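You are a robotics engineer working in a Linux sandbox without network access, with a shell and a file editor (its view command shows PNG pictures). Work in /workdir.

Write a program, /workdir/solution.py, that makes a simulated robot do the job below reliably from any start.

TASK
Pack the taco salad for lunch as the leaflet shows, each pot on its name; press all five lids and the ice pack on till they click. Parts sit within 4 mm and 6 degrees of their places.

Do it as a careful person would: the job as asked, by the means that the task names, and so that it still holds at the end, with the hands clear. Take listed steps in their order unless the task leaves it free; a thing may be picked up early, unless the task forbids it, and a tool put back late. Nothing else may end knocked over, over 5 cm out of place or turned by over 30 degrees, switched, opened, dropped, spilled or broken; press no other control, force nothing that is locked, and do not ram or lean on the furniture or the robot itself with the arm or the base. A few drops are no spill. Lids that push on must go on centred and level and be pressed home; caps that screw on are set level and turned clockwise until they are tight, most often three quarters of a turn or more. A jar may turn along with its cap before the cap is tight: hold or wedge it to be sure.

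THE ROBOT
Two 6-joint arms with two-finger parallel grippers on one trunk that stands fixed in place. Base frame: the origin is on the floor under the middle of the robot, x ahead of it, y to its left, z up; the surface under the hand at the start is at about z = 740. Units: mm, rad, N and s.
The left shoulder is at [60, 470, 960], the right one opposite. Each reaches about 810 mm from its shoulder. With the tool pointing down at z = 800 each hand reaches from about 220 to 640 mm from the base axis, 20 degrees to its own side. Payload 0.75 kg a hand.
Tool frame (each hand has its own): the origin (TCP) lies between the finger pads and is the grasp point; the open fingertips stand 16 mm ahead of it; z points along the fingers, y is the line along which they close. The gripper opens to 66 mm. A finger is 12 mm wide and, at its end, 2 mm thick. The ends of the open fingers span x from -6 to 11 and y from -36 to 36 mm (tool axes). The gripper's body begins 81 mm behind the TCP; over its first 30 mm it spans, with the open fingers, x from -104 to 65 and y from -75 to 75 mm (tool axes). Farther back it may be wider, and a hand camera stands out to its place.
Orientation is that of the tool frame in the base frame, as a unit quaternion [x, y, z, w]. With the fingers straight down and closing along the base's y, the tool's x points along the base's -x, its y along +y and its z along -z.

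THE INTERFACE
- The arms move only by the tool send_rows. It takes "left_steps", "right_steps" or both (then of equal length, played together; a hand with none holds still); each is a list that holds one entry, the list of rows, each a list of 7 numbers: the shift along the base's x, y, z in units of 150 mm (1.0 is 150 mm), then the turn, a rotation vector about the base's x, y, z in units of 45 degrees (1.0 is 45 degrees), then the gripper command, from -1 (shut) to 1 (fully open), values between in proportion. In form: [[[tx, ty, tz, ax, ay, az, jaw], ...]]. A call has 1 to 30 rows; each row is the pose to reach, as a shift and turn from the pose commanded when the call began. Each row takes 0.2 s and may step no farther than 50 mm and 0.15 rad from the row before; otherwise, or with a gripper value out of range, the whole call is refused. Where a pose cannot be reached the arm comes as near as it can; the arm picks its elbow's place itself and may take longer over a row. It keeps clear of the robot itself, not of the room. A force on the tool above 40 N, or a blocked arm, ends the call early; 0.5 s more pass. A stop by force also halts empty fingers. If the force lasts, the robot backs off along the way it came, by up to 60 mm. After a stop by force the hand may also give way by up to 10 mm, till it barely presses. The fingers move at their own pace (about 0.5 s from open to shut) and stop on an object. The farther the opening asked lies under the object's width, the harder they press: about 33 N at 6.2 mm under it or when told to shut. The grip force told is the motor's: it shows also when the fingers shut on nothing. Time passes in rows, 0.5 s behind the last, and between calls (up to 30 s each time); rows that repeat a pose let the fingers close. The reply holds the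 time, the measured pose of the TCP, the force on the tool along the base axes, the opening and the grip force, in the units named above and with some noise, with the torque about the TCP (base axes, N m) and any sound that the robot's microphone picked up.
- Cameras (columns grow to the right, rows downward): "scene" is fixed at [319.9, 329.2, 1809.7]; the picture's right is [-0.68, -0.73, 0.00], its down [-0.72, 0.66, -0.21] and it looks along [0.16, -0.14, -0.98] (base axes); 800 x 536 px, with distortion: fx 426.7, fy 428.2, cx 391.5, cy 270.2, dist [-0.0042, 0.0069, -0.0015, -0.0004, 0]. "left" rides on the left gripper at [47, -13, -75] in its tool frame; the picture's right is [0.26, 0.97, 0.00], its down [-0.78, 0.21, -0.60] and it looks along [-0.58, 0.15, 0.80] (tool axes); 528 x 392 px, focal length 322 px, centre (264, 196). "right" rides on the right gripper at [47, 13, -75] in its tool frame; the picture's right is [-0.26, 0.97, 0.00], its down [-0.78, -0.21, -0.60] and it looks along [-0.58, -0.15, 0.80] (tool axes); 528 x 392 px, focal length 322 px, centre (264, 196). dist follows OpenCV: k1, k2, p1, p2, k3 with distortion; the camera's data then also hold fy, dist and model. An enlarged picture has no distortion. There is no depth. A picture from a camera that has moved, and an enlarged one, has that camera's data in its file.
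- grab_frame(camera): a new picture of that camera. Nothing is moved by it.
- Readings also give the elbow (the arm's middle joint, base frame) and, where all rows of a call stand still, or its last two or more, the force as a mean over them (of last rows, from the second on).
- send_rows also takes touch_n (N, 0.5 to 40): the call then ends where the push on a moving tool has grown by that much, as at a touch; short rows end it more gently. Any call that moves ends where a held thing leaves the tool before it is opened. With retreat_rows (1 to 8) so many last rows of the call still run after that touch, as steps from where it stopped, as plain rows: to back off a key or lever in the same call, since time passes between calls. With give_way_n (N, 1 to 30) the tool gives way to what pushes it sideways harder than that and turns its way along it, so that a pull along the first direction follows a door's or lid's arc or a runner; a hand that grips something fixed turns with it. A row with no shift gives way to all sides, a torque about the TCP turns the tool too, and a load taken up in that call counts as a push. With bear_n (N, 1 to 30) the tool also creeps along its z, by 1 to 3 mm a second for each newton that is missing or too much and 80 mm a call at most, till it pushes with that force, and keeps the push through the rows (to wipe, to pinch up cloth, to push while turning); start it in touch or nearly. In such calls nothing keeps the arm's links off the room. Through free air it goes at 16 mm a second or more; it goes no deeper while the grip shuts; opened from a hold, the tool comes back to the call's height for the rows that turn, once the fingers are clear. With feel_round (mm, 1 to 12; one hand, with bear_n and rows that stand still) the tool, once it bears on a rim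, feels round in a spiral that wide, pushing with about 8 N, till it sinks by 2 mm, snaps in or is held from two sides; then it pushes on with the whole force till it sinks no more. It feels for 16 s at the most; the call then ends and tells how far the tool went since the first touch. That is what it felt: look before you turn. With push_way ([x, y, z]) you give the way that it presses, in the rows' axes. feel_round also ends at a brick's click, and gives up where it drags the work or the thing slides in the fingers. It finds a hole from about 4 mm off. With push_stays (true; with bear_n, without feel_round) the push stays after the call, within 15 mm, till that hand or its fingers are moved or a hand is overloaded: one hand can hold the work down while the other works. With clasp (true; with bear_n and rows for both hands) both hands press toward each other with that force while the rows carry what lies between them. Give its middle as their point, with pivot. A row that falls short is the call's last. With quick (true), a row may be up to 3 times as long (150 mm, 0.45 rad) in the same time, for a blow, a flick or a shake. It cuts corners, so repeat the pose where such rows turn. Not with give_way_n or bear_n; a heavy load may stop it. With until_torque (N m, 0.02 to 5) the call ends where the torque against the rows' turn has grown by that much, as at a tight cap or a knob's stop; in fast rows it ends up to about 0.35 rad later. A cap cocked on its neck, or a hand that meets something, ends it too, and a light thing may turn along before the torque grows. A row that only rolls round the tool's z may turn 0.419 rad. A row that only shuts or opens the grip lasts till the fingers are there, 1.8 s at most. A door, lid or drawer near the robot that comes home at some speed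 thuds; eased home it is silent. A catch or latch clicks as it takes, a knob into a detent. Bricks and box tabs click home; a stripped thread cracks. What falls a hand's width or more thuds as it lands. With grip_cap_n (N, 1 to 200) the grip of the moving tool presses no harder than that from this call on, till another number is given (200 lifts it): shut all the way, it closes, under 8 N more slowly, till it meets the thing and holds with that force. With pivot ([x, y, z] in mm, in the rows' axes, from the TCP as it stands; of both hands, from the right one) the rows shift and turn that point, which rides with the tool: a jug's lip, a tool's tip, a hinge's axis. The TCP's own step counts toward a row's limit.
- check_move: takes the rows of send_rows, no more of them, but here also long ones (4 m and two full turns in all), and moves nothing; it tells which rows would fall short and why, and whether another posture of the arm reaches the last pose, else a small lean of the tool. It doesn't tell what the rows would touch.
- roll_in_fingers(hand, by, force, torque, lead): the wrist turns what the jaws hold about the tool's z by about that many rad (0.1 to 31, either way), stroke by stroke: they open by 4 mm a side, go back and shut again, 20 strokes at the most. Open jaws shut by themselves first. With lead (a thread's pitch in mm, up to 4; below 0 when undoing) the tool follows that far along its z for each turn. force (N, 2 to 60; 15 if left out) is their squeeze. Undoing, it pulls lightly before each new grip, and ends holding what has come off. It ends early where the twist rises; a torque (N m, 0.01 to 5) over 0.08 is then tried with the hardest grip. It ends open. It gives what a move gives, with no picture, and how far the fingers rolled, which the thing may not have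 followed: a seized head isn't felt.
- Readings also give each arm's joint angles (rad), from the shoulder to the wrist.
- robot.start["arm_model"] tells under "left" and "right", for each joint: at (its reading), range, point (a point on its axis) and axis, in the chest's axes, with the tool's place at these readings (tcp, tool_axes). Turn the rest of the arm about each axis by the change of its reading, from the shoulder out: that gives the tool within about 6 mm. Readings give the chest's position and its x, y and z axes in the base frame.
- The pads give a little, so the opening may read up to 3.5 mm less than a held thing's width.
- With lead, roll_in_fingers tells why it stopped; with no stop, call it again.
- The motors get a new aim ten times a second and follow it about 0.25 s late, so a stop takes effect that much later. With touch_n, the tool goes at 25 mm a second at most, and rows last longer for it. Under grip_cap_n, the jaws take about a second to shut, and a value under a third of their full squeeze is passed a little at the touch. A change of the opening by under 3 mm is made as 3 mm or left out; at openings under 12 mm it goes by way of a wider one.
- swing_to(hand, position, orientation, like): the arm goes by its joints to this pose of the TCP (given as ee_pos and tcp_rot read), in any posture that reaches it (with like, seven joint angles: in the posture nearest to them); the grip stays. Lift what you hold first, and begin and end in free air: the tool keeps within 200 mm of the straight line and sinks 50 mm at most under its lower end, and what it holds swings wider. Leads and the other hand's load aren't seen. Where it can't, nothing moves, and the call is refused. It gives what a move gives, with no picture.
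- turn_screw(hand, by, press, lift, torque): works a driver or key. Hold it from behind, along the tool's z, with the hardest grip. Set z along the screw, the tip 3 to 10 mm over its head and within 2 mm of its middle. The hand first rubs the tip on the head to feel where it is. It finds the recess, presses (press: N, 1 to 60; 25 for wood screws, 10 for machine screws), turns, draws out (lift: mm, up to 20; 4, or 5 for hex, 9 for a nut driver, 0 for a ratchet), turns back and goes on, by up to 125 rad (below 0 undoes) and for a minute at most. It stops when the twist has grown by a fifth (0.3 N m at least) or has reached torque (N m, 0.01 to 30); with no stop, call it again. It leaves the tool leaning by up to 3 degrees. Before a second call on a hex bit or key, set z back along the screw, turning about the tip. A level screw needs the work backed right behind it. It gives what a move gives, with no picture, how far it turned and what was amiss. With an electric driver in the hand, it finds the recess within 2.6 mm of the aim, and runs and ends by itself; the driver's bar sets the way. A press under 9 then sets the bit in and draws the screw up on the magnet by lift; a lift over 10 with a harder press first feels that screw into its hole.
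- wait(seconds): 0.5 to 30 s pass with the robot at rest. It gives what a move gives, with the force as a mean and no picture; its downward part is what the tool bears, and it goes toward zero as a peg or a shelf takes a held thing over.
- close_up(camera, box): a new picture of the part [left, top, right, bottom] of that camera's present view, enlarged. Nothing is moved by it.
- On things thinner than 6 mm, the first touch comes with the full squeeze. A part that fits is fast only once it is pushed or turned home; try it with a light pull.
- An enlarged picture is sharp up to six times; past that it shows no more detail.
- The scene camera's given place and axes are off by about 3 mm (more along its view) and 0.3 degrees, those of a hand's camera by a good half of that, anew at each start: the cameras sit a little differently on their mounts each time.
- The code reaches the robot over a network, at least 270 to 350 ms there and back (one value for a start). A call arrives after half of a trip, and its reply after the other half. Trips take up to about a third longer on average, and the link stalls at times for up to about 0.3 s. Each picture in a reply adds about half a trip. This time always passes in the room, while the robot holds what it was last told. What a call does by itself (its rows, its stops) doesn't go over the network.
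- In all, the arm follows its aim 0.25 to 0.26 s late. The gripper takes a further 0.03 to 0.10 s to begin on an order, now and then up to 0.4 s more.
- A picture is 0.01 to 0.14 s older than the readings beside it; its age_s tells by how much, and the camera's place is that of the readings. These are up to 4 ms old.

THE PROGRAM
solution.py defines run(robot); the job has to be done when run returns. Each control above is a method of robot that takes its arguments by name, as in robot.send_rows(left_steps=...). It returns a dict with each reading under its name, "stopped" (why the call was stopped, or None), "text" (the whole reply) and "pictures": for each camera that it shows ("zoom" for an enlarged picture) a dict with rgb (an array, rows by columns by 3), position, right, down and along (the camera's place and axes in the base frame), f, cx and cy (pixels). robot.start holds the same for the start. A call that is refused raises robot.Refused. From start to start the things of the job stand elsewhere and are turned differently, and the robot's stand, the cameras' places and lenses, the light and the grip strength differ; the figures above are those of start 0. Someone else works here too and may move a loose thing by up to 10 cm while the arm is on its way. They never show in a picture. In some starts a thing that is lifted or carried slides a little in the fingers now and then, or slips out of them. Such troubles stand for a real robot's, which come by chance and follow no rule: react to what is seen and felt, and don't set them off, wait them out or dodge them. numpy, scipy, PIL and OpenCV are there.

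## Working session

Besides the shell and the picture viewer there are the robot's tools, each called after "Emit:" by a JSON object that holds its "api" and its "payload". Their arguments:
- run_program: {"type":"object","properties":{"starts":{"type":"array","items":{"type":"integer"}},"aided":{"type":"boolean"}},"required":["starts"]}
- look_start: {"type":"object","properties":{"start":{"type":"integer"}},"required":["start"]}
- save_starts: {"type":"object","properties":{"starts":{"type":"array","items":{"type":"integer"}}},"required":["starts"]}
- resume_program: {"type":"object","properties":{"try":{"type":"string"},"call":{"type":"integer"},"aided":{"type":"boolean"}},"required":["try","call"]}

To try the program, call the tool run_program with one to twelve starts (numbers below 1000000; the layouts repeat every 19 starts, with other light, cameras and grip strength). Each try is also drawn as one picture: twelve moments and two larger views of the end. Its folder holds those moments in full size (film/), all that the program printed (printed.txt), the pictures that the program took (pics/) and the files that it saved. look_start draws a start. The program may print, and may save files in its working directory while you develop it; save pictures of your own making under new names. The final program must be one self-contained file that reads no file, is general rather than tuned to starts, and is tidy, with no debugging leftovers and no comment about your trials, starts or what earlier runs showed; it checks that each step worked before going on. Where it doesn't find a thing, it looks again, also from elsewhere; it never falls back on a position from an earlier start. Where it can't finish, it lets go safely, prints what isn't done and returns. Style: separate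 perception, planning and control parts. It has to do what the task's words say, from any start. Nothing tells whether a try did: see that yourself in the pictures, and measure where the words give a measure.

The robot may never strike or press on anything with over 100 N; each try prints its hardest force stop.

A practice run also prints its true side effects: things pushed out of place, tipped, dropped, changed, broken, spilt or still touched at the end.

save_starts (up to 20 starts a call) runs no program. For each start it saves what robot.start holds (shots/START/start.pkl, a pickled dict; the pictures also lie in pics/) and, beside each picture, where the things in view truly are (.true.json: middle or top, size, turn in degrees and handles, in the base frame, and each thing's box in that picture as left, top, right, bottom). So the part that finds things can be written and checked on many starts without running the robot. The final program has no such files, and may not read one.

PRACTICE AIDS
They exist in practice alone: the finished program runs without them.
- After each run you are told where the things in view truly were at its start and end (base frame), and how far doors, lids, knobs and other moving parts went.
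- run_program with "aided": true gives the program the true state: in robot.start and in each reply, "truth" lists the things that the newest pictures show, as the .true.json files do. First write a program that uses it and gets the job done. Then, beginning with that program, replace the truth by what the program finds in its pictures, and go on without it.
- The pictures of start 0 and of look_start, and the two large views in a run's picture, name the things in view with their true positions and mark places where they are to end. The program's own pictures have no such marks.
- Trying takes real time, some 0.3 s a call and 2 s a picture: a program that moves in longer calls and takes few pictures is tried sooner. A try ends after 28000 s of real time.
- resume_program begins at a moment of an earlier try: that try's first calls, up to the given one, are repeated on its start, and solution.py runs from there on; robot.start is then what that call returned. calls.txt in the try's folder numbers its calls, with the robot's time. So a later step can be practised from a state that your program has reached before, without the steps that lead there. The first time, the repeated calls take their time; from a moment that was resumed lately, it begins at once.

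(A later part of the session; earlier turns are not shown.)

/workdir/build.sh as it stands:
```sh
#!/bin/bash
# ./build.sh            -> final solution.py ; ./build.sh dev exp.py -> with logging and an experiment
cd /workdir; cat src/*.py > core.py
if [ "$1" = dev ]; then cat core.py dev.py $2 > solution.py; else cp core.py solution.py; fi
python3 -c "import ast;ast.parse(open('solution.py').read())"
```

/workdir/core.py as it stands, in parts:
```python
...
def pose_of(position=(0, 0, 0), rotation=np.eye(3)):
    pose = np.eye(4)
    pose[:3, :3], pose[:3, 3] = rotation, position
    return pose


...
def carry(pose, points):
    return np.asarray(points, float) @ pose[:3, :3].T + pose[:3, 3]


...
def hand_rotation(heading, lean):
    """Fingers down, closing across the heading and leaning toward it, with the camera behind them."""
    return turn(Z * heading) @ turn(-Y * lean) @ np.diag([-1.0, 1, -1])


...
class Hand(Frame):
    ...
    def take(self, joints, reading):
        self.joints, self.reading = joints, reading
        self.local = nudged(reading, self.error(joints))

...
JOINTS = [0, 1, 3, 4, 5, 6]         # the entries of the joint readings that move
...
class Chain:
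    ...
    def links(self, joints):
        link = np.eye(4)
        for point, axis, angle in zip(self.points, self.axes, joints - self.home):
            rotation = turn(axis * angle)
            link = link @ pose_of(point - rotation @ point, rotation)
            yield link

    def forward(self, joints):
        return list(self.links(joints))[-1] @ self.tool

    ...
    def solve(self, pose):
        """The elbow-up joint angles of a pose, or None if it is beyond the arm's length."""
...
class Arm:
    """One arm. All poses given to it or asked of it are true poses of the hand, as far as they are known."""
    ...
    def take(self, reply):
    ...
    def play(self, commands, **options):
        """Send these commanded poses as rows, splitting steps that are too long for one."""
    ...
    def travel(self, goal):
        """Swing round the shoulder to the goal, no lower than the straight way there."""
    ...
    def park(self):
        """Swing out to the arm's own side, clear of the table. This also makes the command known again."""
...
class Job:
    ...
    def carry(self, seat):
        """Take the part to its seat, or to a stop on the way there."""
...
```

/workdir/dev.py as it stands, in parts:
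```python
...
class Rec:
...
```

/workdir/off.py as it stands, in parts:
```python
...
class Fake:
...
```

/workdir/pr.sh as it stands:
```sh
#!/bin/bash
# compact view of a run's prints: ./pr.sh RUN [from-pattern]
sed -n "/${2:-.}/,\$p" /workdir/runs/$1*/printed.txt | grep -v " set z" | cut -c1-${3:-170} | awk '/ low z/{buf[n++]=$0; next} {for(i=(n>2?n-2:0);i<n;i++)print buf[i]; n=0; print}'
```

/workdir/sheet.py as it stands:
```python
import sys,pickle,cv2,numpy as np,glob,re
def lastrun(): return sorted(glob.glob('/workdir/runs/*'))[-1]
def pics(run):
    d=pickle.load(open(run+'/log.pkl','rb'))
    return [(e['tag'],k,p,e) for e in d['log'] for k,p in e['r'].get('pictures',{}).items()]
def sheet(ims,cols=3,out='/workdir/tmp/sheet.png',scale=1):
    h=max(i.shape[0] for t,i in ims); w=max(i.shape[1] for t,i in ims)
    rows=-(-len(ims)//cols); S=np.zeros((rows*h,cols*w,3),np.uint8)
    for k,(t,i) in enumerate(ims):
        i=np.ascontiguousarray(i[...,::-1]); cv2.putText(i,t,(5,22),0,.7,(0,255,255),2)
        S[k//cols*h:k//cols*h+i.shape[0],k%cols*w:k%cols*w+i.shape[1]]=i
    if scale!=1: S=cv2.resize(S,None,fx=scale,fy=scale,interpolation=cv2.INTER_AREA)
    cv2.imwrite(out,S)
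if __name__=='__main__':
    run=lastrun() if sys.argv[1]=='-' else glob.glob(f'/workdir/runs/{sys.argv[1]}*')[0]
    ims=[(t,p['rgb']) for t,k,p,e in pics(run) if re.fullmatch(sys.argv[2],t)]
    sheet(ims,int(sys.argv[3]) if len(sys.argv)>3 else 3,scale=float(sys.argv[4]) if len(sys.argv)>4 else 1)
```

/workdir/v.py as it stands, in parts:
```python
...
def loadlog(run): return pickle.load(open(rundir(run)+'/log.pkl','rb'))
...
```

```bash
cd /workdir && cat off.py; ./r v.py 017_16 677 680 687 458 470 256 cols=3 2>&1 | tail -1; ./r v.py 017_16 677 680 687 458 470 258 cols=3
```

```text
"offline use of core.py on logged pictures"
import pickle,glob,re,json,time,sys
from core import *
from sheet import sheet
np.set_printoptions(suppress=True,linewidth=200,precision=2,sign=' ')
class Fake:
    def __init__(s,start): s.start=start
def rundir(run): return (glob.glob(f'/workdir/runs/{run}') or glob.glob(f'/workdir/runs/{run[:3]}_start{run[4:]}') or glob.glob(f'/workdir/runs/{run}*'))[0]
def loadrun(run):
    d=pickle.load(open(rundir(run)+'/log.pkl','rb')); rb=Fake(d['start'])
    return d,{h:Arm(rb,h) for h in('left','right')}
def shots(d,pat):
    return [(e['tag'],k,p,e['state']) for e in d['log'] for k,p in e['r'].get('pictures',{}).items() if re.fullmatch(pat,e['tag'])]
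def handpic(arm,shot,state):
    arm.take(state); pic=Picture(shot,arm.pose@arm.mount)
    pic.blocked=pic.mask_of([carry(arm.pose,h) for h in finger_hulls(arm.opening)],1.0); return pic
def truths(layout): return json.load(open(f'/workdir/shots/{layout}/pics/000_scene.true.json'))['things']
def tpose(t): return flat_pose([*t['centre'][:2],t['foot_top_z'][0]],t['yaw']*DEG)
def truth(layout,name): return [tpose(t) for t in truths(layout) if t['name']==name]
def draw(pic,items,k=1.5,mask=True):
    im=cv2.resize(pic.rgb,None,fx=k,fy=k,interpolation=cv2.INTER_CUBIC)
    if mask:
        cs,_=cv2.findContours(cv2.resize(pic.blocked,None,fx=k,fy=k,interpolation=cv2.INTER_NEAREST),cv2.RETR_LIST,cv2.CHAIN_APPROX_NONE); cv2.drawContours(im,cs,-1,(0,255,0),1)
    for shape,pose in items:
        for e in shape.edges(carry(inverse(pose),pic.pose[:3,3])):
            for u in pic.project(carry(pose,e.points)):
                u=((u+.5)*k-.5).round().astype(int)
                if 0<=u[0]<im.shape[1]-1 and 0<=u[1]<im.shape[0]-1: im[u[1]:u[1]+2,u[0]:u[0]+2]=(255,0,255)
    return im
def fmt(step): return np.r_[step[:3],step[3:]/DEG]
from scipy.optimize import least_squares
def tune(shape,names,views,rounds=3,common=None):
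    """views: [pic,pose,spread,hulls]; names: attr or attr[i]. common: spread of a step shared by all views"""
    def get(n): return eval('s.'+n,dict(s=shape))
    def put(n,v):
        if '[' in n: a,i=n[:-1].split('['); t=list(getattr(shape,a)); t[int(i)]=v; setattr(shape,a,tuple(t))
        else: setattr(shape,n,v)
    for rd in range(rounds):
        H=np.eye(len(names))*.3; g=np.zeros(len(names)); rs=[]
        for pic,T,S,hulls in views:
            f=fit_pose(pic,shape,T,S,hulls)
            if f.support<.5 or f.sought<25: continue
            mask=pic.mask_of(hulls,1.5); offs=np.arange(-3,3.1,.25); resp,sl=edge_responses(pic,shape,f.pose,mask,offs)
            k=resp.argmax(1); r=offs[k]; w=(resp.max(1)>.7)/(1+(r/1.)**2)**2; rs.append(abs(r[w>0]))
            eye=carry(inverse(f.pose),pic.pose[:3,3]); pts=lambda:np.vstack([e.points for e in shape.edges(eye)])
            P0=pts(); W=carry(f.pose,P0); seen=pic.shows(pic.project(W),mask)&((W-pic.pose[:3,3])@pic.pose[:3,2]>20); J=[]
            for n in names:
                v=get(n); put(n,v+1e-5); P1=pts(); put(n,v)
                J.append((((P1-P0)/1e-5@f.pose[:3,:3].T)[seen]*sl[:,:3]).sum(1) if P1.shape==P0.shape else 0*r)
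            J=np.array(J).T; K=np.linalg.inv(S); A=sl.T@(sl*w[:,None])+K; B=J.T@(sl*w[:,None]); gp=sl.T@(w*r)+K@step_between(f.pose,T)
            H+=J.T@(J*w[:,None])-B@np.linalg.solve(A,B.T); g+=J.T@(w*r)-B@np.linalg.solve(A,gp)
        dx=np.linalg.solve(H,g)
        for n,e in zip(names,dx): put(n,get(n)+e)
        print({n:round(float(get(n)),2) for n in names},len(rs),'mean px',np.concatenate(rs).mean().round(3))
    print('sd',np.sqrt(np.diag(np.linalg.inv(H))))
KeyError: 256
```

View /workdir/tmp/sheet.png

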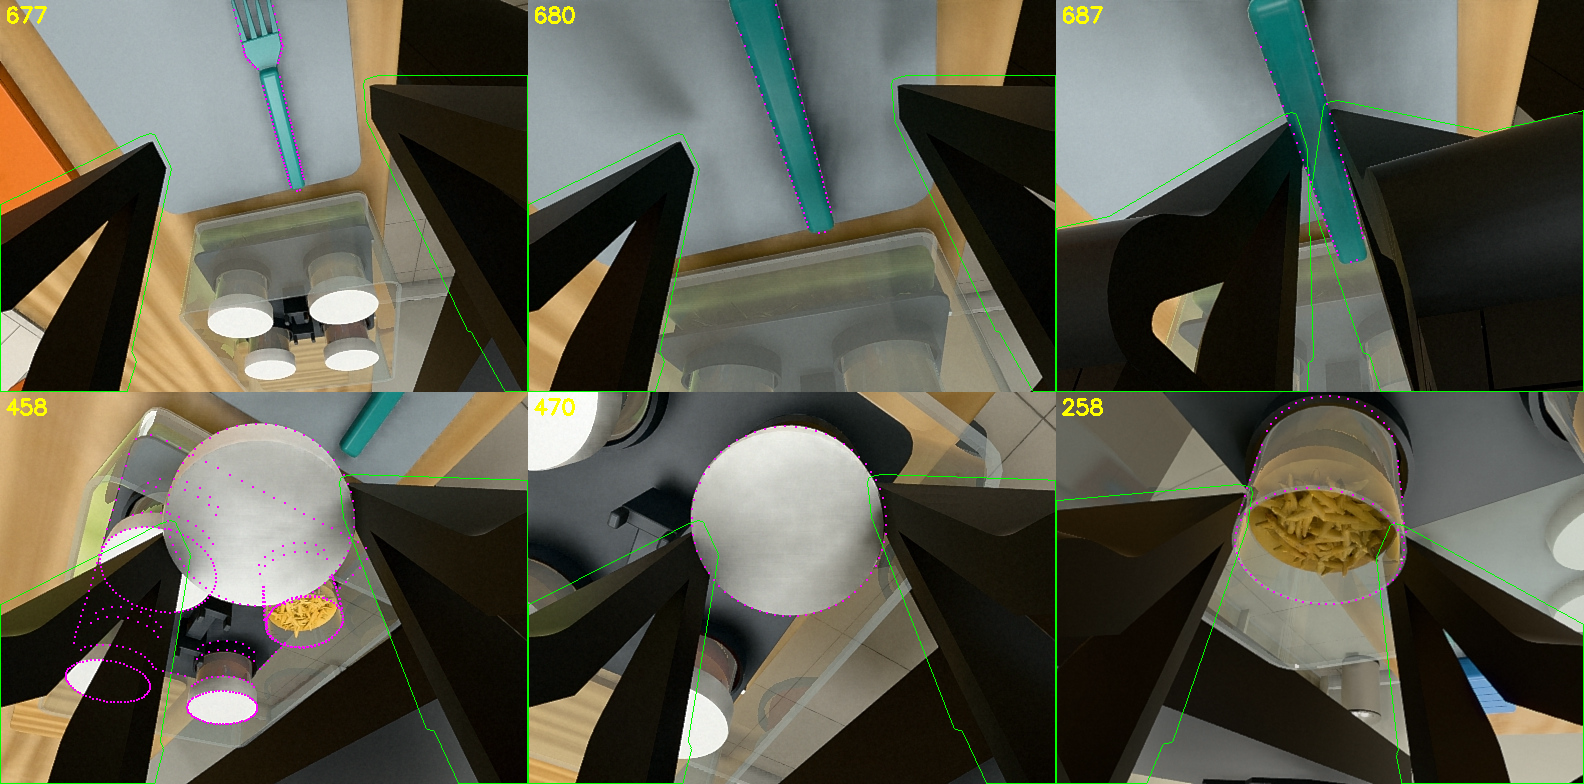

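```bash
cd /workdir && ./pr.sh 017_start4 "draw_tub" | head -62 | cut -c1-150; ./pr.sh 017_start4 "carry cheese" | head -26 | cut -c1-150
```

```text
STEP #31 t 71 draw_tub_near
 TUB [477.8 58.6 740.0 y92 t0.0] -> [344.5 47.4 740.0 y92 t0.0]
   #33 see tub True *87/93 [-0.5  1.2  0.5 -0.   0.   0.2] -> [478.0 58.9 740.0 y92 t0.0]
   #36 see tub True *40/44 40/44 [-0.2 -0.1  0.1  0.  -0.1 -0.3] -> [478.0 59.0 740.0 y92 t0.0]
  #39 l low z 832.5 err [ 0.6  0.9 -1.2  0.3 -0.1 -0.2] F [-2.7  3.3  0.7]
  #40 l low z 825.8 err [ 0.   0.2 -2.2  0.2  0.1 -0.1] F [ 1.4 -1.2  1.6]
  #41 l shut -> 2.7
   #47 see tub True *84/95 84/95 [ 4.5  0.2  1.3 -0.1 -0.1  0.6] -> [348.2 47.4 740.1 y93 t0.0]
STEP #47 t 112 carry holder
 PLAN holder [560.5 334.3 739.9 y69 t0.0] left cost 0.6 lean 0 pt (0, 0, 26) head 69 stop False cpu 0.0
   #49 see tub True *83/90 83/90 [ 0.1  0.6  0.8 -0.   0.  -0. ] -> [348.2 47.6 740.1 y93 t0.0]
   #51 see tub True *48/52 48/53 [ 1.9 -2.5 -2.6 -0.2 -0.  -0.1] -> [348.5 47.2 740.0 y93 t0.0]
   #54 see holder True *232/232 [-0.2 -0.3 -0.2 -0.1  0.   0. ] -> [559.6 334.2 740.1 y70 t0.0]
   #57 see holder True *123/125 [-0.4 -0.1 -0.1 -0.  -0.   0. ] -> [559.6 334.1 740.0 y70 t0.0]
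  #63 l low z 767.3 err [ 0.9 -1.1 -0.4 -0.1 -0.1  0.2] F [-1.  -0.5  0.7]
  #64 l low z 759.6 err [ 0.8 -0.6 -0.9 -0.1 -0.1 -0.3] F [-1.1 -0.1  0.6]
  #65 l shut -> 11.0
   #67 see holder(held) True *30/30 [-0.1 -0.1 -0.2  0.1  0.1  0.3] -> [560.3 334.1 758.8 y70 t0.5]
   #72 see holder(held) True 12/31 *28/32 28/33 [ 0.  -0.1 -6.3  0.1  0.1  0.1] -> [345.3 135.9 849.8 y-87 t0.3]
   #72 see tub None 1/8  -> [348.4 47.2 740.0 y93 t0.0]
   #75 see holder(held) True *31/31 [ 0.   0.  -0.5 -0.1 -0.1 -0.1] -> [348.5 47.6 835.3 y-87 t0.1]
   #75 see tub None 0/0  -> [348.4 47.2 740.0 y93 t0.0]
  #77 l low z 856.7 err [ 0.6 -0.8  2.2 -0.1  0.   0.2] F [-3.9  3.7 -0.9]
  #78 l low z 856.3 err [ 1.  -1.7  4.6 -0.4 -0.1  0.2] F [-0.4 -0.3  3. ]
  #79 l push 6 off [ 0.2 -0.6 56.8  0.1  0.3  0. ] F [-1.8  2.2  2.6]
  #80 l low z 852.1 err [ 1.1 -1.8  3.2 -0.5 -0.1 -0.3] F [-1.4 -0.3 -0.3]
  #81 l push 6 off [ 0.3 -0.6 52.4 -0.   0.2 -0.2] F [-1.9  2.3  2.4]
  #82 l low z 846.2 err [ 1.1 -0.8  1.8  0.1  0.1 -0.2] F [-0.9  0.9 -0.6]
  #83 l low z 845.5 err [ 1.8 -1.8  4.2 -0.4 -0.1 -0.2] F [ 1.4 -2.5  1.4]
  #84 l push 6 off [ 1.8 -1.8 48.7 -0.4 -0.1 -0.2] F [ 0.3  0.1  6.3]
   #85 see holder(held) True 11/36 *36/36 [ 0.1 -1.7 -0.  -6.6 -0.4 -0.3] -> [350.3 43.1 819.3 y-87 t6.5]
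  #85 MISFIT insert holder side 4.6 height 50.8 turn 6.5
   #87 see holder(held) True *35/36 [-0.   0.5  0.2 -0.6 -0.1 -0.2] -> [350.4 45.1 830.8 y-88 t7.0]
   #87 see tub None 11/11  -> [348.4 47.2 740.0 y93 t0.0]
  #92 l low z 856.0 err [ 0.5 -1.4  3.  -0.3 -0.2  0. ] F [ 1.5 -3.   3.1]
  #93 l push 6 off [ 0.5 -1.4 59.4 -0.3 -0.2  0. ] F [ 2.8 -3.5 10.4]
   #94 see holder(held) True *34/36 [-0.   0.   0.  -0.1 -0.  -0. ] -> [348.9 45.7 830.3 y-87 t0.4]
  #94 MISFIT insert holder side 1.6 height 56.8 turn 0.4
   #96 see holder(held) True *34/36 [-0.1  0.   0.1 -0.1 -0.  -0. ] -> [348.7 46.0 840.5 y-87 t0.5]
   #96 see tub None 0/0  -> [348.4 47.2 740.0 y93 t0.0]
  #101 l low z 856.0 err [ 0.4 -1.4  4.1 -0.3 -0.3  0.2] F [ 1.8 -2.5  3.6]
  #102 l push 6 off [ 0.4 -1.3 59.4 -0.4 -0.2  0.2] F [ 2.9 -3.  10.2]
   #103 see holder(held) True *31/36 32/36 32/36 [ 0. -0. -0. -0.  0.  0.] -> [350.7 45.7 830.3 y-87 t0.5]
  #103 MISFIT insert holder side 2.8 height 56.8 turn 0.5
   #105 see holder(held) True *34/36 [-0.  -0.   0.1 -0.1 -0.  -0. ] -> [350.7 45.9 840.1 y-87 t0.4]
   #105 see tub None 0/0  -> [348.4 47.2 740.0 y93 t0.0]
  #110 l low z 854.7 err [ 0.4  0.7  2.2  0.   0.2 -0.2] F [-2.4  4.7 -0.8]
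  #111 l low z 853.1 err [ 1.6  1.3  3.3  0.1 -0.1 -0.2] F [-3.1  4.2  2.1]
  #112 l push 6 off [-0.2  2.4 49.9  0.7  0.3 -0.2] F [ 0.4  0.2  0.9]
  #119 l low z 804.1 err [-1.1  1.1 -1.2  0.1  0.2 -0.1] F [ 0.9 -1.4 -0.7]
  #120 l low z 802.6 err [-0.6 -0.7  2.3 -0.1  0.1 -0.1] F [-1.9  1.2  0.3]
  #121 l push 6 off [-0.7 -0.8  4.4 -0.   0.  -0.1] F [-2.4  3.7  6.7]
  #122 l low z 800.6 err [-0.4 -1.   4.2 -0.2  0.  -0.1] F [-1.4  2.3  5.4]
  #123 l push 6 off [-0.4 -1.   4.2 -0.1 -0.1 -0.1] F [ 0.  -0.2 10. ]
   #124 see holder(held) True *36/36 [ 0.1  0.   0.  -0.  -0.2  0.1] -> [346.2 46.3 775.1 y-87 t0.1]
  #124 MISFIT insert holder side 2.4 height 1.3 turn 0.2
  #125 l push 0 off [ 0.  0.  0.  0.  0.  0.] F [ 1.9 -3.1  6.4]
STEP #129 t 262 inspect holder
   #131 see tub True *47/50 [-0.5 -2.   0.4 -0.1 -0.   0.2] -> [347.9 45.6 740.0 y93 t0.0]
   #131 see holder True *202/216 [ 1.1  1.4  0.3  0.   0.2 -0. ] -> [346.8 46.0 775.4 y-87 t0.2]
  #131 MISFIT inspect holder side 1.2 height 1.6 turn 0.2
STEP #131 t 266 <lambda>
STEP #247 t 497 carry cheese pot
 PLAN cheese pot [391.0 224.2 744.9 y0 t0.4] left cost 1.1 lean 12 pt (0, 0, 34) head -45 stop False cpu 0.5
   #249 see cheese pot True *98/98 [-0.3  0.2  2.  -0.2 -0.   0.5] -> [390.7 224.2 746.4 y-0 t0.4]
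   #252 see cheese pot True *94/94 [-0.2  0.3  0.7  0.   0.1  0.9] -> [390.6 224.3 746.9 y0 t0.3]
  #256 l low z 796.9 err [-0.5  0.6  0.5 -0.1  0.1  0.1] F [ 0.5  0.4 -0.1]
  #257 l low z 790.8 err [ 0.3 -0.3  0.5 -0.1 -0.1  0.1] F [-1.2  1.1  0.3]
  #258 l shut -> 45.2
   #260 see cheese pot(held) True *73/73 [ 0.2 -0.3  0.4 -0.3  0.2 -0. ] -> [391.1 223.3 772.6 y1 t0.1]
   #265 see cheese pot(held) True *67/74 68/74 68/75 [-0.7 -0.2 -0.4  0.1  0.6 -0. ] -> [426.3 62.9 851.9 y-102 t0.7]
   #265 see holder True *102/110 102/110 104/111 [ 0.3  0.   0.4  0.2 -0.4 -0.1] -> [348.6 43.6 774.2 y-87 t0.0]
   #268 see cheese pot(held) True *71/73 [ 0.3  0.1  0.5  0.1 -0.   0. ] -> [312.8 -13.0 795.2 y-102 t0.4]
   #268 see holder True 17/27 16/28 *19/27 [ 2.1  2.1  9.3 -1.7 -4.4  0.8] -> [351.1 45.0 781.8 y-87 t4.1]
  #275 l low z 828.9 err [-1.3 -0.7  1.  -0.1 -0.1  0.2] F [ 0.8 -2.  -0.3]
  #276 l low z 828.2 err [-0.8 -1.6  4.  -0.2 -0.2  0. ] F [-4.2  5.5 -0.2]
  #277 l push 6 off [-2.7  1.  -1.5  0.6  0.4 -0.1] F [-1.1  1.3  2. ]
   #278 see cheese pot(held) True *57/73 55/74 56/74 [ 0.2  0.1  0.4  0.   0.  -0. ] -> [309.1 -10.7 779.2 y-102 t3.5]
  #278 MISFIT insert cheese pot side 3.6 height -4.1 turn 0.7
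  #279 l push 0 off [-0.2  0.3 -0.1  0.2  0.1  0.1] F [-3.3  5.3  0.7]
STEP #283 t 568 inspect cheese pot
   #286 see holder True *254/281 255/281 260/281 [-2.4  0.4 -6.9  1.9  3.6 -0.9] -> [350.5 44.5 778.3 y-88 t0.9]
   #286 see cheese pot True *72/72 [ 2.1 -0.7  1.1 -0.5 -0.   0.1] -> [309.0 -10.5 777.6 y-103 t0.3]
  #286 MISFIT inspect cheese pot side 2.9 height -3.6 turn 0.7
STEP #286 t 575 carry pot lid
 PLAN pot lid [393.9 -95.1 745.0 y0 t0.3] right cost 8.3 lean 24 pt (0, 0, 7) head 120 stop False cpu 4.3
   #292 see pot lid True *78/81 [-0.  -0.1 -0.4 -0.8 -0.3  0.1] -> [394.0 -95.2 744.7 y0 t0.3]
   #295 see pot lid True *77/79 [ 0.4 -0.1 -0.4 -0.5 -0.3 -0.9] -> [394.0 -95.3 744.4 y-1 t0.6]
```

```bash
cd /workdir && cat > tmp/fr.py <<'EOF'
from v import *
for run in sys.argv[1:]:
    d=loadlog(run); rb=Fake(d['start']); arms={s:Arm(rb,s) for s in('left','right')}
    for side in('left','right'):
        M=[m for m in d['moves'] if m['side']==side and m['free']]
        ch=arms[side].chain
        print(run,side,len(M))
        for j in range(6):
            rows=[]
            for m in M:
                sent=np.array(m['sent']); cmd=sent[-3]; path=np.vstack([m['start'],m['path']])[:,j]
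                mv=m['end'][j]-m['start'][j]; dirn=np.sign(sent[-3][j]-sent[-1][j])
                if abs(mv)>0.004 and dirn==np.sign(mv):
                    q=m['end']; tip=ch.forward(q)[:3,3]; links=list(ch.links(q)); el=carry(links[1],ch.points[2]); wr=carry(links[3],ch.points[4]); sh=ch.shoulder
                    r=lambda a,b:np.hypot(*(a-sh)[:2])-np.hypot(*(b-sh)[:2])
                    arm=[0,(r(tip,sh)+r(wr,sh))/2,(r(tip,el)+r(wr,el))/2,0,r(tip,wr),0][j]/100
                    speed=abs(path[-1]-path[-2]); rows.append((1000*(q[j]-cmd[j]),dirn,arm,min(speed,.03)*100,1000*(q[j]-m['path'][-1][j]),abs(mv)))
            R=np.array(rows); y=R[:,0]; one=np.ones(len(R)); out=[]
            for cols in ([one,-R[:,1]],[one,-R[:,1],R[:,2]-R[:,2].mean(),-R[:,1]*(R[:,2]-R[:,2].mean())],[one,-R[:,1],R[:,2]-R[:,2].mean(),-R[:,1]*(R[:,2]-R[:,2].mean()),-R[:,1]*R[:,3]]):
                A=np.array(cols).T; x=np.linalg.lstsq(A,y,rcond=None)[0]; out.append(f'{x.round(1)} sd {np.std(y-A@x):.1f}')
            print('  j',j,len(R),'now',f'{np.sqrt(np.mean(R[:,4]**2)):.1f} small {np.sqrt(np.mean(R[R[:,5]<.03,4]**2)):.1f}',' | '.join(out))
EOF
./r tmp/fr.py 017_16 017_4 017_32
```

```text
017_16 left 92
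  j 0 46 now 3.4 small 3.3 [ 0.9  1.4] sd 2.7 | [ 0.9  1.4  0.   0. ] sd 2.7 | [ 1.   2.1  0.   0.  -0.9] sd 2.6
  j 1 76 now 6.8 small 3.8 [ 16.6  10.1] sd 5.8 | [ 17.1  11.1   4.4   1.5] sd 3.4 | [ 17.1  10.4   4.4   1.6   0.5] sd 3.4
  j 2 71 now 5.3 small 4.7 [ 6.6  5. ] sd 4.3 | [ 6.6  4.9  1.1 -0.8] sd 4.2 | [ 6.2  3.3  0.4 -1.2  1.4] sd 4.1
  j 3 51 now 4.8 small 4.5 [-0.2  1.1] sd 3.7 | [-0.2  1.1  0.   0. ] sd 3.7 | [-0.2  1.3  0.   0.  -0.5] sd 3.7
  j 4 78 now 5.0 small 3.5 [ 0.9  3.6] sd 3.6 | [ 0.9  3.6 -1.1 -1.8] sd 3.5 | [ 0.9  2.9 -0.6 -2.3  0.5] sd 3.5
  j 5 70 now 7.0 small 5.6 [ 1.   1.9] sd 4.8 | [ 1.   1.9  0.   0. ] sd 4.8 | [ 1.   1.4  0.   0.   0.4] sd 4.8
017_16 right 154
  j 0 71 now 3.5 small 3.1 [-0.8  2.2] sd 2.7 | [-0.8  2.2  0.   0. ] sd 2.7 | [-0.8  2.4  0.   0.  -0.2] sd 2.7
  j 1 124 now 7.3 small 3.9 [ 17.2  11.3] sd 5.9 | [ 17.9  12.5   4.3   2.6] sd 3.5 | [ 18.   11.9   4.2   2.7   0.4] sd 3.5
  j 2 129 now 7.1 small 4.9 [ 7.   4.1] sd 5.7 | [ 7.3  4.   1.3 -2.5] sd 5.6 | [ 7.2  3.5  1.2 -2.8  0.4] sd 5.5
  j 3 109 now 3.8 small 3.4 [ 0.1  1.4] sd 2.9 | [ 0.1  1.4  0.   0. ] sd 2.9 | [ 0.   1.1  0.   0.   0.8] sd 2.8
  j 4 136 now 5.3 small 4.1 [ 0.8  1.8] sd 4.3 | [ 0.8  1.8  3.1 -1.6] sd 4.2 | [ 0.8  1.2  3.1 -1.7  0.3] sd 4.2
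  j 5 124 now 5.1 small 5.1 [-0.8  1.8] sd 4.0 | [-0.8  1.8  0.   0. ] sd 4.0 | [-0.7  1.1  0.   0.   0.8] sd 3.9
017_4 left 102
  j 0 46 now 3.2 small 3.0 [ 0.8  1.1] sd 2.7 | [ 0.8  1.1  0.   0. ] sd 2.7 | [ 0.8  1.1  0.   0.  -0. ] sd 2.7
  j 1 74 now 8.2 small 5.5 [ 15.5  12. ] sd 7.4 | [ 16.2  13.3   5.8   2.6] sd 3.9 | [ 16.3  12.3   5.6   2.7   0.7] sd 3.8
  j 2 77 now 5.6 small 5.5 [ 8.7  7.2] sd 5.8 | [ 8.7  7.1  1.4 -0.7] sd 5.8 | [ 8.2  5.2  1.3 -1.   1.8] sd 5.5
  j 3 44 now 5.0 small 5.7 [-0.1  0. ] sd 3.5 | [-0.1  0.   0.   0. ] sd 3.5 | [-0.1  0.2  0.   0.  -0.4] sd 3.5
  j 4 83 now 4.7 small 5.2 [ 0.7  1.8] sd 4.6 | [ 0.7  1.8  5.2  6.7] sd 4.3 | [ 0.8  0.6  5.4  5.6  0.8] sd 4.2
  j 5 67 now 6.2 small 5.8 [ 1.3  0.5] sd 5.1 | [ 1.3  0.5  0.   0. ] sd 5.1 | [ 1.3 -0.3  0.   0.   0.9] sd 5.1
017_4 right 147
  j 0 61 now 2.8 small 2.9 [ 0.3  1.8] sd 2.5 | [ 0.3  1.8  0.   0. ] sd 2.5 | [ 0.2  1.5  0.   0.   0.5] sd 2.5
  j 1 117 now 10.1 small 4.8 [ 18.9  12.9] sd 8.2 | [ 19.2  13.7   5.    2.4] sd 5.6 | [ 19.5  11.6   5.    2.6   1.4] sd 5.4
  j 2 121 now 9.7 small 6.2 [ 5.9  3.2] sd 8.0 | [ 6.1  3.2 -0.3 -1.7] sd 8.0 | [ 6.3  4.3 -0.1 -0.9 -1. ] sd 7.9
  j 3 90 now 2.9 small 3.1 [ 0.   1.5] sd 2.3 | [ 0.   1.5  0.   0. ] sd 2.3 | [ 0.   1.2  0.   0.   1.1] sd 2.3
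  j 4 131 now 6.5 small 5.4 [ 0.8  0.8] sd 5.1 | [ 0.8  0.9  3.5 -1.7] sd 5.0 | [ 0.9 -0.6  3.8 -2.   1. ] sd 4.9
  j 5 109 now 4.7 small 4.8 [-0.4  2.2] sd 3.9 | [-0.4  2.2  0.   0. ] sd 3.9 | [-0.4  2.4  0.   0.  -0.2] sd 3.9
017_32 left 163
  j 0 89 now 3.2 small 3.7 [-0.3  2.4] sd 2.7 | [-0.3  2.4  0.   0. ] sd 2.7 | [-0.3  2.4  0.   0.   0. ] sd 2.7
  j 1 128 now 9.8 small 6.6 [ 15.1   9.5] sd 8.3 | [ 16.2  11.6   4.6   2.6] sd 4.3 | [ 16.3  10.4   4.6   2.5   1.1] sd 4.2
  j 2 147 now 7.3 small 6.2 [ 8.5  6.8] sd 6.1 | [ 8.5  6.7  0.6  0. ] sd 6.1 | [ 8.4  5.5  0.9  0.3  0.8] sd 6.1
  j 3 85 now 3.8 small 4.8 [-0.3  0.9] sd 3.1 | [-0.3  0.9  0.   0. ] sd 3.1 | [-0.4  0.9  0.   0.   0.4] sd 3.1
  j 4 146 now 5.1 small 5.0 [-0.7  1.5] sd 4.4 | [-0.7  1.6 -2.   1. ] sd 4.3 | [-0.7  1.  -1.7  1.1  0.4] sd 4.3
  j 5 123 now 5.1 small 5.4 [-0.5  2.1] sd 4.1 | [-0.5  2.1  0.   0. ] sd 4.1 | [-0.5  1.3  0.   0.   1.2] sd 4.1
017_32 right 282
  j 0 127 now 3.2 small 3.5 [ 0.7  1.8] sd 3.0 | [ 0.7  1.8  0.   0. ] sd 3.0 | [ 0.7  2.1  0.   0.  -0.4] sd 3.0
  j 1 194 now 11.5 small 7.1 [ 17.2  10.1] sd 9.8 | [ 18.1  12.3   4.8   2. ] sd 6.6 | [ 18.3  11.3   4.8   1.9   0.8] sd 6.6
  j 2 236 now 12.1 small 8.2 [ 7.9  5.4] sd 10.4 | [ 7.9  5.4 -0.4 -0.5] sd 10.4 | [ 7.9  5.  -0.3 -0.5  0.3] sd 10.4
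  j 3 159 now 3.6 small 3.6 [ 0.1  0.7] sd 3.6 | [ 0.1  0.7  0.   0. ] sd 3.6 | [ 0.1  0.6  0.   0.   0.4] sd 3.6
  j 4 224 now 7.9 small 6.6 [ 1.3  1.7] sd 6.5 | [ 1.1  1.5  3.   3.4] sd 6.3 | [ 1.3  0.3  3.5  3.3  0.8] sd 6.3
  j 5 189 now 5.2 small 5.5 [ 1.   0.7] sd 4.1 | [ 1.   0.7  0.   0. ] sd 4.1 | [ 1.   0.6  0.   0.   0.1] sd 4.1
```

```bash
cd /workdir && cat > tmp/fr2.py <<'EOF'
from v import *
d=loadlog(sys.argv[1]); side=sys.argv[2]
np.set_printoptions(precision=1,formatter=dict(float=lambda x:f'{x:6.1f}'))
for m in [m for m in d['moves'] if m['side']==side][int(sys.argv[3]):int(sys.argv[4])]:
    sent=np.array(m['sent']); cmd=sent[-3]; path=np.vstack([m['start'],m['path']])
    print(f"{m['n']:4d} {len(path)-1:2d} {'F' if m['free'] else 'c'} want",np.clip(1000*(path[-1]-path[0]),-999,999),'lead',1000*(cmd-path[-1]),'err',1000*(m['end']-path[-1]))
EOF
./r tmp/fr2.py 017_16 right 20 75
```

```text
 289  2 F want [   2.4   15.2   36.1    3.0  -46.6   14.3] lead [   4.8   -7.8    3.8    1.7   -9.8    4.0] err [   1.4   -4.6   21.7    2.2  -12.9    1.7]
 291  1 F want [  -0.6    0.4    0.3   -3.7   -4.3    2.1] lead [   1.6  -17.5  -12.6   -1.0   -1.2    2.9] err [   0.8   -1.0    0.5    2.7    1.7    0.9]
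 292  1 F want [  -0.8    1.0   -0.5   -2.7   -1.7   -0.9] lead [  -0.7   -5.3  -12.6   -2.5   -1.9    0.0] err [   0.6    1.5   -5.8    2.8    6.0    3.9]
 293  1 F want [  -0.6   -1.5    5.8   -2.8   -6.0   -3.9] lead [   1.4  -30.3   -9.1   -3.6   -3.9   -1.6] err [   0.9    0.1    2.9    1.9   -4.6    0.8]
 294  1 F want [  -0.9   -0.1   -2.9   -1.9    4.6   -0.8] lead [  -0.9  -18.1  -13.7   -4.2    0.1   -1.9] err [   0.8   -1.2   13.0    0.7  -13.6    1.1]
 295  1 c want [  -0.9    8.4   -4.3   -3.1   -1.9    3.5] lead [  -1.2   -5.9  -19.6   -4.4   -0.5    1.4] err [   0.3   -3.8   -7.9    3.8    6.8   -3.6]
 297  2 c want [  -1.0    3.5   11.3   -4.0  -24.1    7.3] lead [  -1.2   -5.9  -12.2   -4.4   -0.5    1.4] err [   0.4   -1.3   -7.9    2.5    9.0   -2.3]
 302  3 F want [   0.2  -38.5  -71.8   14.9  106.8  -31.3] lead [   1.1  -30.3  -19.6   -1.3    6.0   -2.2] err [   0.9    2.9    2.0   -0.6    4.7    2.0]
 304 10 F want [ -70.5  -45.1 -226.7  248.7  617.3 -633.4] lead [  -1.3  -31.7  -21.1   -1.0    3.9   -3.2] err [   4.3   -2.4    0.2   -3.5   -0.2    0.7]
 306 13 F want [  -1.2 -253.4  738.5  -12.0 -902.2   30.7] lead [  -5.0  -29.9  -13.2   -1.2   -1.9   -0.1] err [  -2.1    8.7   -7.8   -2.8    3.0    2.5]
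 308  4 F want [   2.1  254.3 -409.9    5.7  153.1   -5.0] lead [   1.9  -13.5  -13.5    4.7    1.1   -6.3] err [  -0.3   -0.3  -12.3    5.8    4.2   -2.5]
 311  3 F want [  -0.2   20.8   40.3   -4.4  -54.8    4.5] lead [  -0.2  -13.2    5.7   -3.9   -8.7   -0.2] err [  -0.7   -4.8   16.5   -2.5  -10.0   -2.2]
 312  1 F want [   0.7    4.8  -16.5    2.5   10.0    2.2] lead [  -0.2  -10.6   -8.9    0.3    1.5    1.1] err [  -1.2   -0.8    2.9    6.5   -0.4   -6.8]
 313  1 c want [   1.1    4.7    1.0   -6.6   -7.4    6.9] lead [   2.2  -10.3   -5.4   -4.4   -2.4    4.0] err [   0.9   -2.6    9.1   -4.8   -6.9    1.2]
 314  1 c want [  -0.9    6.4   -5.0    4.8   -1.0   -1.1] lead [  -2.6  -10.3  -10.2   -2.5   -2.4   -0.8] err [  -0.1   -6.1    6.6   -1.1   -7.4   -1.0]
 321  2 F want [   0.3  -32.9  -54.4    0.8   87.2   -1.3] lead [  -0.2  -35.3  -10.2   -2.5    1.7   -0.8] err [  -0.8    9.8   -5.4    2.7    7.4   -2.5]
 323 11 F want [  -2.5   49.0 -406.1   14.4  768.8  -26.5] lead [  -2.6  -13.1   -8.3   -3.8   -1.4    0.4] err [  -1.5   -3.7   20.5   -3.8  -11.7    1.2]
 325 23 F want [-394.0 -789.7  999.0   37.2 -999.0 -135.5] lead [  -1.2  -37.5  -22.6   -0.1    5.8   -0.7] err [  -1.1  -14.2  -17.2    1.7    8.8    1.4]
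 328  4 F want [  13.3  188.2 -203.1   -6.7   36.7    7.6] lead [   4.6    4.3   -9.9   -3.5    0.6    2.3] err [   7.1    3.3    7.6   -6.7   -2.8    9.0]
 329  6 F want [  -8.7  164.9   44.9   16.4 -217.7  -22.7] lead [  -5.5    1.4  -11.4    3.4   -0.7   -9.1] err [  -5.6    5.2   -5.0    6.5    2.8  -17.8]
 332  1 F want [   7.0    1.9    7.5   -8.8  -13.7   32.3] lead [   2.5   -2.6   -7.4   -2.5   -3.0    7.7] err [  -4.9    1.7   -4.5    0.2   -2.3   -1.9]
 333  1 F want [   4.9   -1.7    4.5   -0.2    2.3    1.9] lead [   5.2  -30.7   -5.3   -2.2    2.0    8.6] err [  -0.3    0.9   -6.0    0.0    2.0    2.8]
 334  1 F want [   0.3   -0.9    6.0   -0.0   -2.0   -2.8] lead [   3.0  -31.1   -3.2   -2.2   -2.4    5.0] err [   0.7    0.9   -1.7   -2.6    0.1    5.9]
 335  2 c want [  -0.8   13.3    2.4    3.6  -15.1   -7.1] lead [   0.8   -3.8   -2.7   -0.9   -2.5    2.8] err [  -0.6   -4.2    5.4    3.5   -3.1   -2.3]
 336  2 c want [   0.5   18.6   -5.0   -2.5  -11.7    1.1] lead [   3.0   -3.8   -8.5   -2.0   -2.5    6.3] err [   0.4    0.9   -0.6    0.3    2.2    4.4]
 338  4 F want [   0.5  -58.6   -4.2   -3.9   62.7    5.1] lead [   3.0  -31.5   -8.5   -2.0    1.0    6.3] err [   0.5   -1.0    1.5   -4.9    1.3    3.9]
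 340  3 c want [   0.7  -85.7  -20.9   -4.4  106.5    6.1] lead [   3.0  -31.0   -9.3    0.4    0.4    4.6] err [   0.1    2.3    0.4    4.1    0.1    0.4]
 341  3 F want [   0.8  -85.3  -45.7   -4.2  130.9    6.5] lead [   5.3  -31.0   -9.3    0.4    0.3    4.6] err [   5.0   -1.9    1.1   -0.5    0.2    5.3]
 342 15 F want [ 650.1  269.4 -448.8 -184.8  230.0  918.2] lead [   2.2   -2.5   -9.8    0.7    0.1    1.8] err [  -2.7   -0.4   10.1    3.2   -6.6   -2.9]
 344  7 F want [-118.1  349.6 -615.8   29.6  240.1 -161.1] lead [   0.6   -2.2  -19.6   -2.0    6.6    1.6] err [  -1.0    3.8  -10.8   -0.8   13.3   -2.4]
 345  2 F want [   0.9   10.0   46.5   -1.1  -62.4    8.9] lead [   5.8   -5.8   -2.8   -1.7   -9.7    6.9] err [   3.5    0.2  -10.8    0.8    7.7    6.5]
 347  1 F want [  -3.1   -1.2   22.7   -4.3  -16.5   -2.9] lead [  -0.0  -33.4    4.0   -2.1  -14.4    0.9] err [   3.4   -0.3   13.4   -1.0  -16.5   -0.4]
 348  1 F want [  -3.4    0.3  -13.4    1.0   16.5    0.4] lead [  -1.6  -19.7   -8.5   -1.2   -4.5    2.0] err [   0.5   -0.6   12.6    2.0   -8.5    2.1]
 349  1 F want [  -0.5    0.6  -12.6   -2.0    8.5   -2.1] lead [   0.3  -19.7  -13.8   -2.3   -1.0    0.7] err [   0.8   -2.0   -8.6   -2.1    3.5    2.1]
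 350  1 F want [  -0.8    2.0    8.6    2.1   -3.5   -2.1] lead [  -1.8   -6.0   -3.0   -1.3   -6.0    0.1] err [   0.2    1.4    2.8   -1.7   -5.9    1.2]
 351  2 c want [  -0.2    4.1    5.8    1.0   -8.0    0.8] lead [   0.2   -6.7   -4.0   -0.8   -4.0    1.9] err [  -0.1    0.6    6.1    1.9   -6.5   -2.8]
 352  1 c want [   0.1    4.8    1.2   -2.5   -6.1    4.6] lead [   0.2   -6.7   -4.0   -1.4   -4.0    1.9] err [   0.1    1.2    0.1    1.8   -0.8   -1.0]
 353  1 c want [  -0.1    2.1    3.8   -2.2   -6.3    2.0] lead [   0.2   -6.7   -4.0   -1.4   -4.0    1.9] err [  -0.4    0.6   -7.4    1.6    4.5   -0.4]
 358  3 c want [   0.1  -33.0  -70.5    4.3  102.7  -14.1] lead [   0.2  -34.1  -11.4   -0.8   -1.0   -0.3] err [  -0.3   -4.6   16.9    0.2  -12.5    0.9]
 359  1 F want [   0.0   -5.0  -22.4    0.9   27.2   -3.6] lead [   0.2  -34.1  -11.4   -0.8   -1.0   -0.3] err [  -0.3    4.8    0.7    0.5   -3.0   -1.1]
 361 10 F want [ -39.8 -181.0   70.5  127.2  287.9 -658.3] lead [  -1.9  -36.5   -4.4   -0.8    0.1   -0.0] err [   0.4    7.7   -2.5   -2.2   -0.4    0.4]
 363  7 F want [ -19.5  -71.0  305.3   34.9 -448.3 -154.8] lead [  -2.2  -42.6   -2.4    1.0   -3.0   -0.3] err [   0.4   -5.8   -0.4   -0.9    3.0    5.3]
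 365  4 F want [  11.4  245.3 -340.8   -2.5   99.5   10.4] lead [   1.6   -8.3   -9.8    1.1   -2.2   -3.0] err [  -2.1    1.0  -17.5    1.0   15.6   -2.2]
 368  3 F want [   0.5   18.8   35.5    1.5  -47.4   -1.0] lead [   1.4   -9.2   13.6    0.9  -19.8   -3.2] err [  -1.1   -2.5   17.9    2.0  -12.6   -3.2]
 369  1 F want [   1.1    2.5  -17.9   -2.0   12.6    3.2] lead [   3.5   -7.9   -1.6   -0.7  -11.0    0.4] err [  -1.5    2.6   -5.5    1.1    3.8   -3.8]
 370  1 c want [   1.5    0.2    9.9   -1.0  -11.1    3.5] lead [   4.4  -23.4    4.8   -1.2  -13.7    2.0] err [   2.2   -4.8   15.5   -5.1  -18.2    2.3]
 371  1 c want [  -2.2    8.4   -9.7    5.2    8.8   -2.6] lead [   0.1   -8.9    0.8   -0.6  -12.4   -0.1] err [   0.5   -7.3    8.4    0.4  -11.8    1.0]
 379  2 F want [   0.2  -26.1  -67.3   -1.0   93.3    3.0] lead [   2.2  -37.8    0.7   -1.2  -12.4    2.0] err [   0.3    1.8   17.5   -2.6  -17.1    1.9]
 381  6 F want [   8.6 -175.5   66.2  -28.1  323.6  138.6] lead [   4.4  -38.9   -2.6    0.1   -4.1    1.1] err [   0.2   -4.5    7.9    0.6   -9.8   -3.2]
 383 18 F want [-709.2 -561.7  999.0   70.7 -715.2 -611.6] lead [  -0.1  -35.3   -8.9    0.0    1.0    1.5] err [   1.8   -8.4   -6.8   -0.0    2.7    0.7]
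 385  3 F want [  55.8  132.6 -136.2   -6.7   15.0   55.1] lead [   2.3    2.1   -6.8   -0.4    0.8    2.9] err [   2.9    3.7    9.3   -1.6   -3.2    3.9]
 386  6 F want [  -4.1  168.1   45.0   18.4 -222.3  -28.6] lead [  -3.7   -0.7   -8.4    1.2    0.5   -1.8] err [  -2.9   -2.6   -2.9   -0.7    2.9    2.6]
 389  1 F want [   2.1   10.3    3.1    2.3  -11.1   -1.9] lead [   2.2    1.3   -6.1    1.7   -1.8   -3.9] err [  -1.6    2.8   -3.7    1.1    2.7   -4.8]
 390  2 c want [   1.5   12.3    4.7    0.7  -18.7    2.5] lead [   3.0   -0.0   -4.4    1.0   -3.1    0.1] err [  -1.8    2.7   -0.1   -3.2    1.0    0.4]
 391  2 c want [   1.7   11.6    0.7    4.9  -15.9   -2.7] lead [   3.0   -0.0   -7.3    1.2   -3.1   -1.6] err [  -1.2    3.0   -1.1   -1.4    3.8    0.2]
```

```bash
cd /workdir && cat > exp2.py <<'EOF'
def run(robot):
    global REC
    REC = Rec(robot); a = Arm(REC, 'left'); a.park()
    np.set_printoptions(formatter=dict(float=lambda x: f'{x:6.1f}'))
    a.travel(pose_of([380, 200, 880], hand_rotation(-0.6, 0.1)))
    q0 = a.chain.solve(a.command); base = a.command
    def show(tag):
        r = REC.last; read = np.array(r['left_joint angles'])[JOINTS]
        print(f'{tag:10s} cmd', 1000 * (a.chain.solve(a.command) - q0), 'enc', 1000 * (read - q0), 'sol', 1000 * (a.joints - q0))
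    print(REC.last['left_tcp_rot'], REC.last['left_ee_pos'], REC.last['left_joint angles'])
    for k in range(4): a.take(REC.wait(seconds=0.5)); show('wait')
    for k in range(6): a.play([base] * 2); show('zero')
    for j in (0, 1, 2, 4):
        for v in (4, 8, 12, 16, 20, 24, 28, 24, 20, 16, 12, 8, 4, 0, -4, -8, -12, -16, -20, 0):
            a.play([a.chain.forward(q0 + np.eye(6)[j] * v / 1000 * (1.5 if j == 1 else 1))] * 2); show(f'j{j} {v}')
EOF
./build.sh dev exp2.py
```

```text
(no output)
```

Emit:
{"api": "run_program", "payload": {"starts": [16]}}

```text
start 16: the program ran to its end; ended at 115 s after 92 calls; force stops 0; side effects: none; picture: runs/018_start16/film.png
truly, at the start (base frame, mm): salad tub middle [470.0, 52.0, 785.0], turned -89.0 degrees; pot holder middle [554.0, 283.0, 759.0], turned -88.0 degrees; mince pot middle [273.0, 201.0, 766.0], turned 22.0 degrees; bean pot middle [281.0, 337.0, 768.0], turned -16.0 degrees; tomato pot middle [354.0, 331.0, 768.0], turned -69.0 degrees; cheese pot middle [421.0, 216.0, 768.0], turned -130.0 degrees; travel fork middle [312.0, -163.0, 752.0], turned -87.0 degrees; pot lid middle [395.0, -116.0, 753.0], turned -87.0 degrees; pot lid middle [399.0, -188.0, 753.0], turned -87.0 degrees; pot lid middle [403.0, -260.0, 753.0], turned -87.0 degrees; pot lid middle [416.0, -335.0, 753.0], turned -66.0 degrees; tub lid middle [562.0, -204.0, 751.0], turned -93.0 degrees; ice pack middle [321.0, -309.0, 758.0], turned -87.0 degrees; prep board middle [356.0, -227.0, 743.0], turned -87.0 degrees; prep board middle [360.0, 300.0, 743.0], turned -90.0 degrees
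truly, at the end (base frame, mm): salad tub middle [470.0, 52.0, 785.0], turned -89.0 degrees; pot holder middle [554.0, 283.0, 759.0], turned -88.0 degrees; mince pot middle [273.0, 201.0, 766.0], turned 22.0 degrees; bean pot middle [281.0, 337.0, 768.0], turned -16.0 degrees; tomato pot middle [354.0, 331.0, 768.0], turned -69.0 degrees; cheese pot middle [421.0, 216.0, 768.0], turned -130.0 degrees; travel fork middle [312.0, -163.0, 752.0], turned -87.0 degrees; pot lid middle [395.0, -116.0, 753.0], turned -87.0 degrees; pot lid middle [399.0, -188.0, 753.0], turned -87.0 degrees; pot lid middle [403.0, -260.0, 753.0], turned -87.0 degrees; pot lid middle [416.0, -335.0, 753.0], turned -66.0 degrees; tub lid middle [562.0, -204.0, 751.0], turned -93.0 degrees; ice pack middle [321.0, -309.0, 758.0], turned -87.0 degrees; prep board middle [360.0, 300.0, 743.0], turned -90.0 degrees; prep board middle [356.0, -227.0, 743.0], turned -87.0 degrees; lunch leaflet middle [770.0, 57.0, 873.0], turned -91.0 degrees
-3.6   14.5    1.1]
j4 20      cmd [   0.0    0.0   -0.1    0.0   20.0    0.0] enc [   0.4   11.2    5.6   -3.3   15.5    2.1] sol [   0.8   10.8    7.2   -3.6   13.5    1.5]
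j4 24      cmd [   0.0    0.0   -0.1    0.0   24.0    0.0] enc [   2.4   11.2    5.6   -3.3   15.5    2.1] sol [   1.8   11.1    6.2   -2.7   16.0    1.9]
j4 28      cmd [   0.0    0.0   -0.1    0.0   28.0    0.0] enc [   2.4   11.2    6.6   -3.3   20.5    4.1] sol [   2.6   11.1    7.6   -5.3   20.0    4.1]
j4 24      cmd [   0.0    0.0   -0.1    0.0   24.0    0.0] enc [   2.4   11.2    6.6   -3.3   20.5    4.1] sol [   2.8   10.8    7.9   -5.3   19.8    4.3]
j4 20      cmd [   0.0    0.0   -0.1    0.0   20.0    0.0] enc [   2.4   11.2    6.6   -2.3   20.5    4.1] sol [   1.9   10.9    7.8    0.2   20.2    1.1]
j4 16      cmd [   0.0    0.0   -0.1   -0.0   16.0    0.0] enc [   2.4   11.2    6.6   -0.3   20.5    4.1] sol [   1.8   11.1    7.5    0.2   20.3    0.9]
j4 12      cmd [   0.0    0.0   -0.1   -0.0   12.0    0.0] enc [   2.4   11.2    6.6   -0.3   17.5    2.1] sol [   2.6   12.0    6.0    0.4   16.4    1.0]
j4 8       cmd [   0.0    0.0   -0.1   -0.0    8.0    0.0] enc [   2.4   11.2    6.6   -0.3   15.5    2.1] sol [   3.2   11.0    7.2   -0.6   14.3    2.2]
j4 4       cmd [   0.0    0.0   -0.1   -0.0    4.0    0.0] enc [   2.4   11.2    5.6    1.7   13.5    0.1] sol [   2.3   10.9    7.2    0.6   11.8    2.5]
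j4 0       cmd [   0.0    0.0   -0.1   -0.0    0.0    0.0] enc [   0.4   11.2    5.6    3.7    5.5   -4.9] sol [  -0.4   11.7    6.0    2.6    5.1   -3.1]
j4 -4      cmd [   0.0    0.0   -0.1   -0.0   -4.0    0.0] enc [  -1.6   11.2    5.6   -2.3   -1.5   -0.9] sol [  -1.9   12.7    5.0   -1.2   -2.3   -2.4]
j4 -8      cmd [   0.0    0.0   -0.1   -0.0   -8.0    0.0] enc [  -1.6   11.2    5.6   -2.3   -1.5   -0.9] sol [  -1.7   12.9    4.7   -1.3   -2.2   -2.2]
j4 -12     cmd [   0.0    0.0   -0.1   -0.0  -12.0    0.0] enc [  -1.6   11.2    5.6   -0.3   -6.5   -0.9] sol [  -1.2   11.7    5.5   -2.0   -8.1   -1.3]
j4 -16     cmd [   0.0    0.0   -0.1   -0.0  -16.0    0.0] enc [  -1.6   11.2    5.6   -0.3   -6.5   -0.9] sol [  -2.1   11.3    6.2    0.4   -9.2   -3.5]
j4 -20     cmd [   0.0    0.0   -0.1   -0.0  -20.0    0.0] enc [  -1.6   11.2    5.6   -0.3  -12.5   -0.9] sol [  -1.0   12.0    6.6   -1.9  -13.9    0.9]
j4 0       cmd [   0.0    0.0   -0.1   -0.0    0.0    0.0] enc [  -1.6   12.2    8.6   -0.3   -8.5   -0.9] sol [  -0.8   12.7    7.3   -1.2   -9.1    0.7]
```

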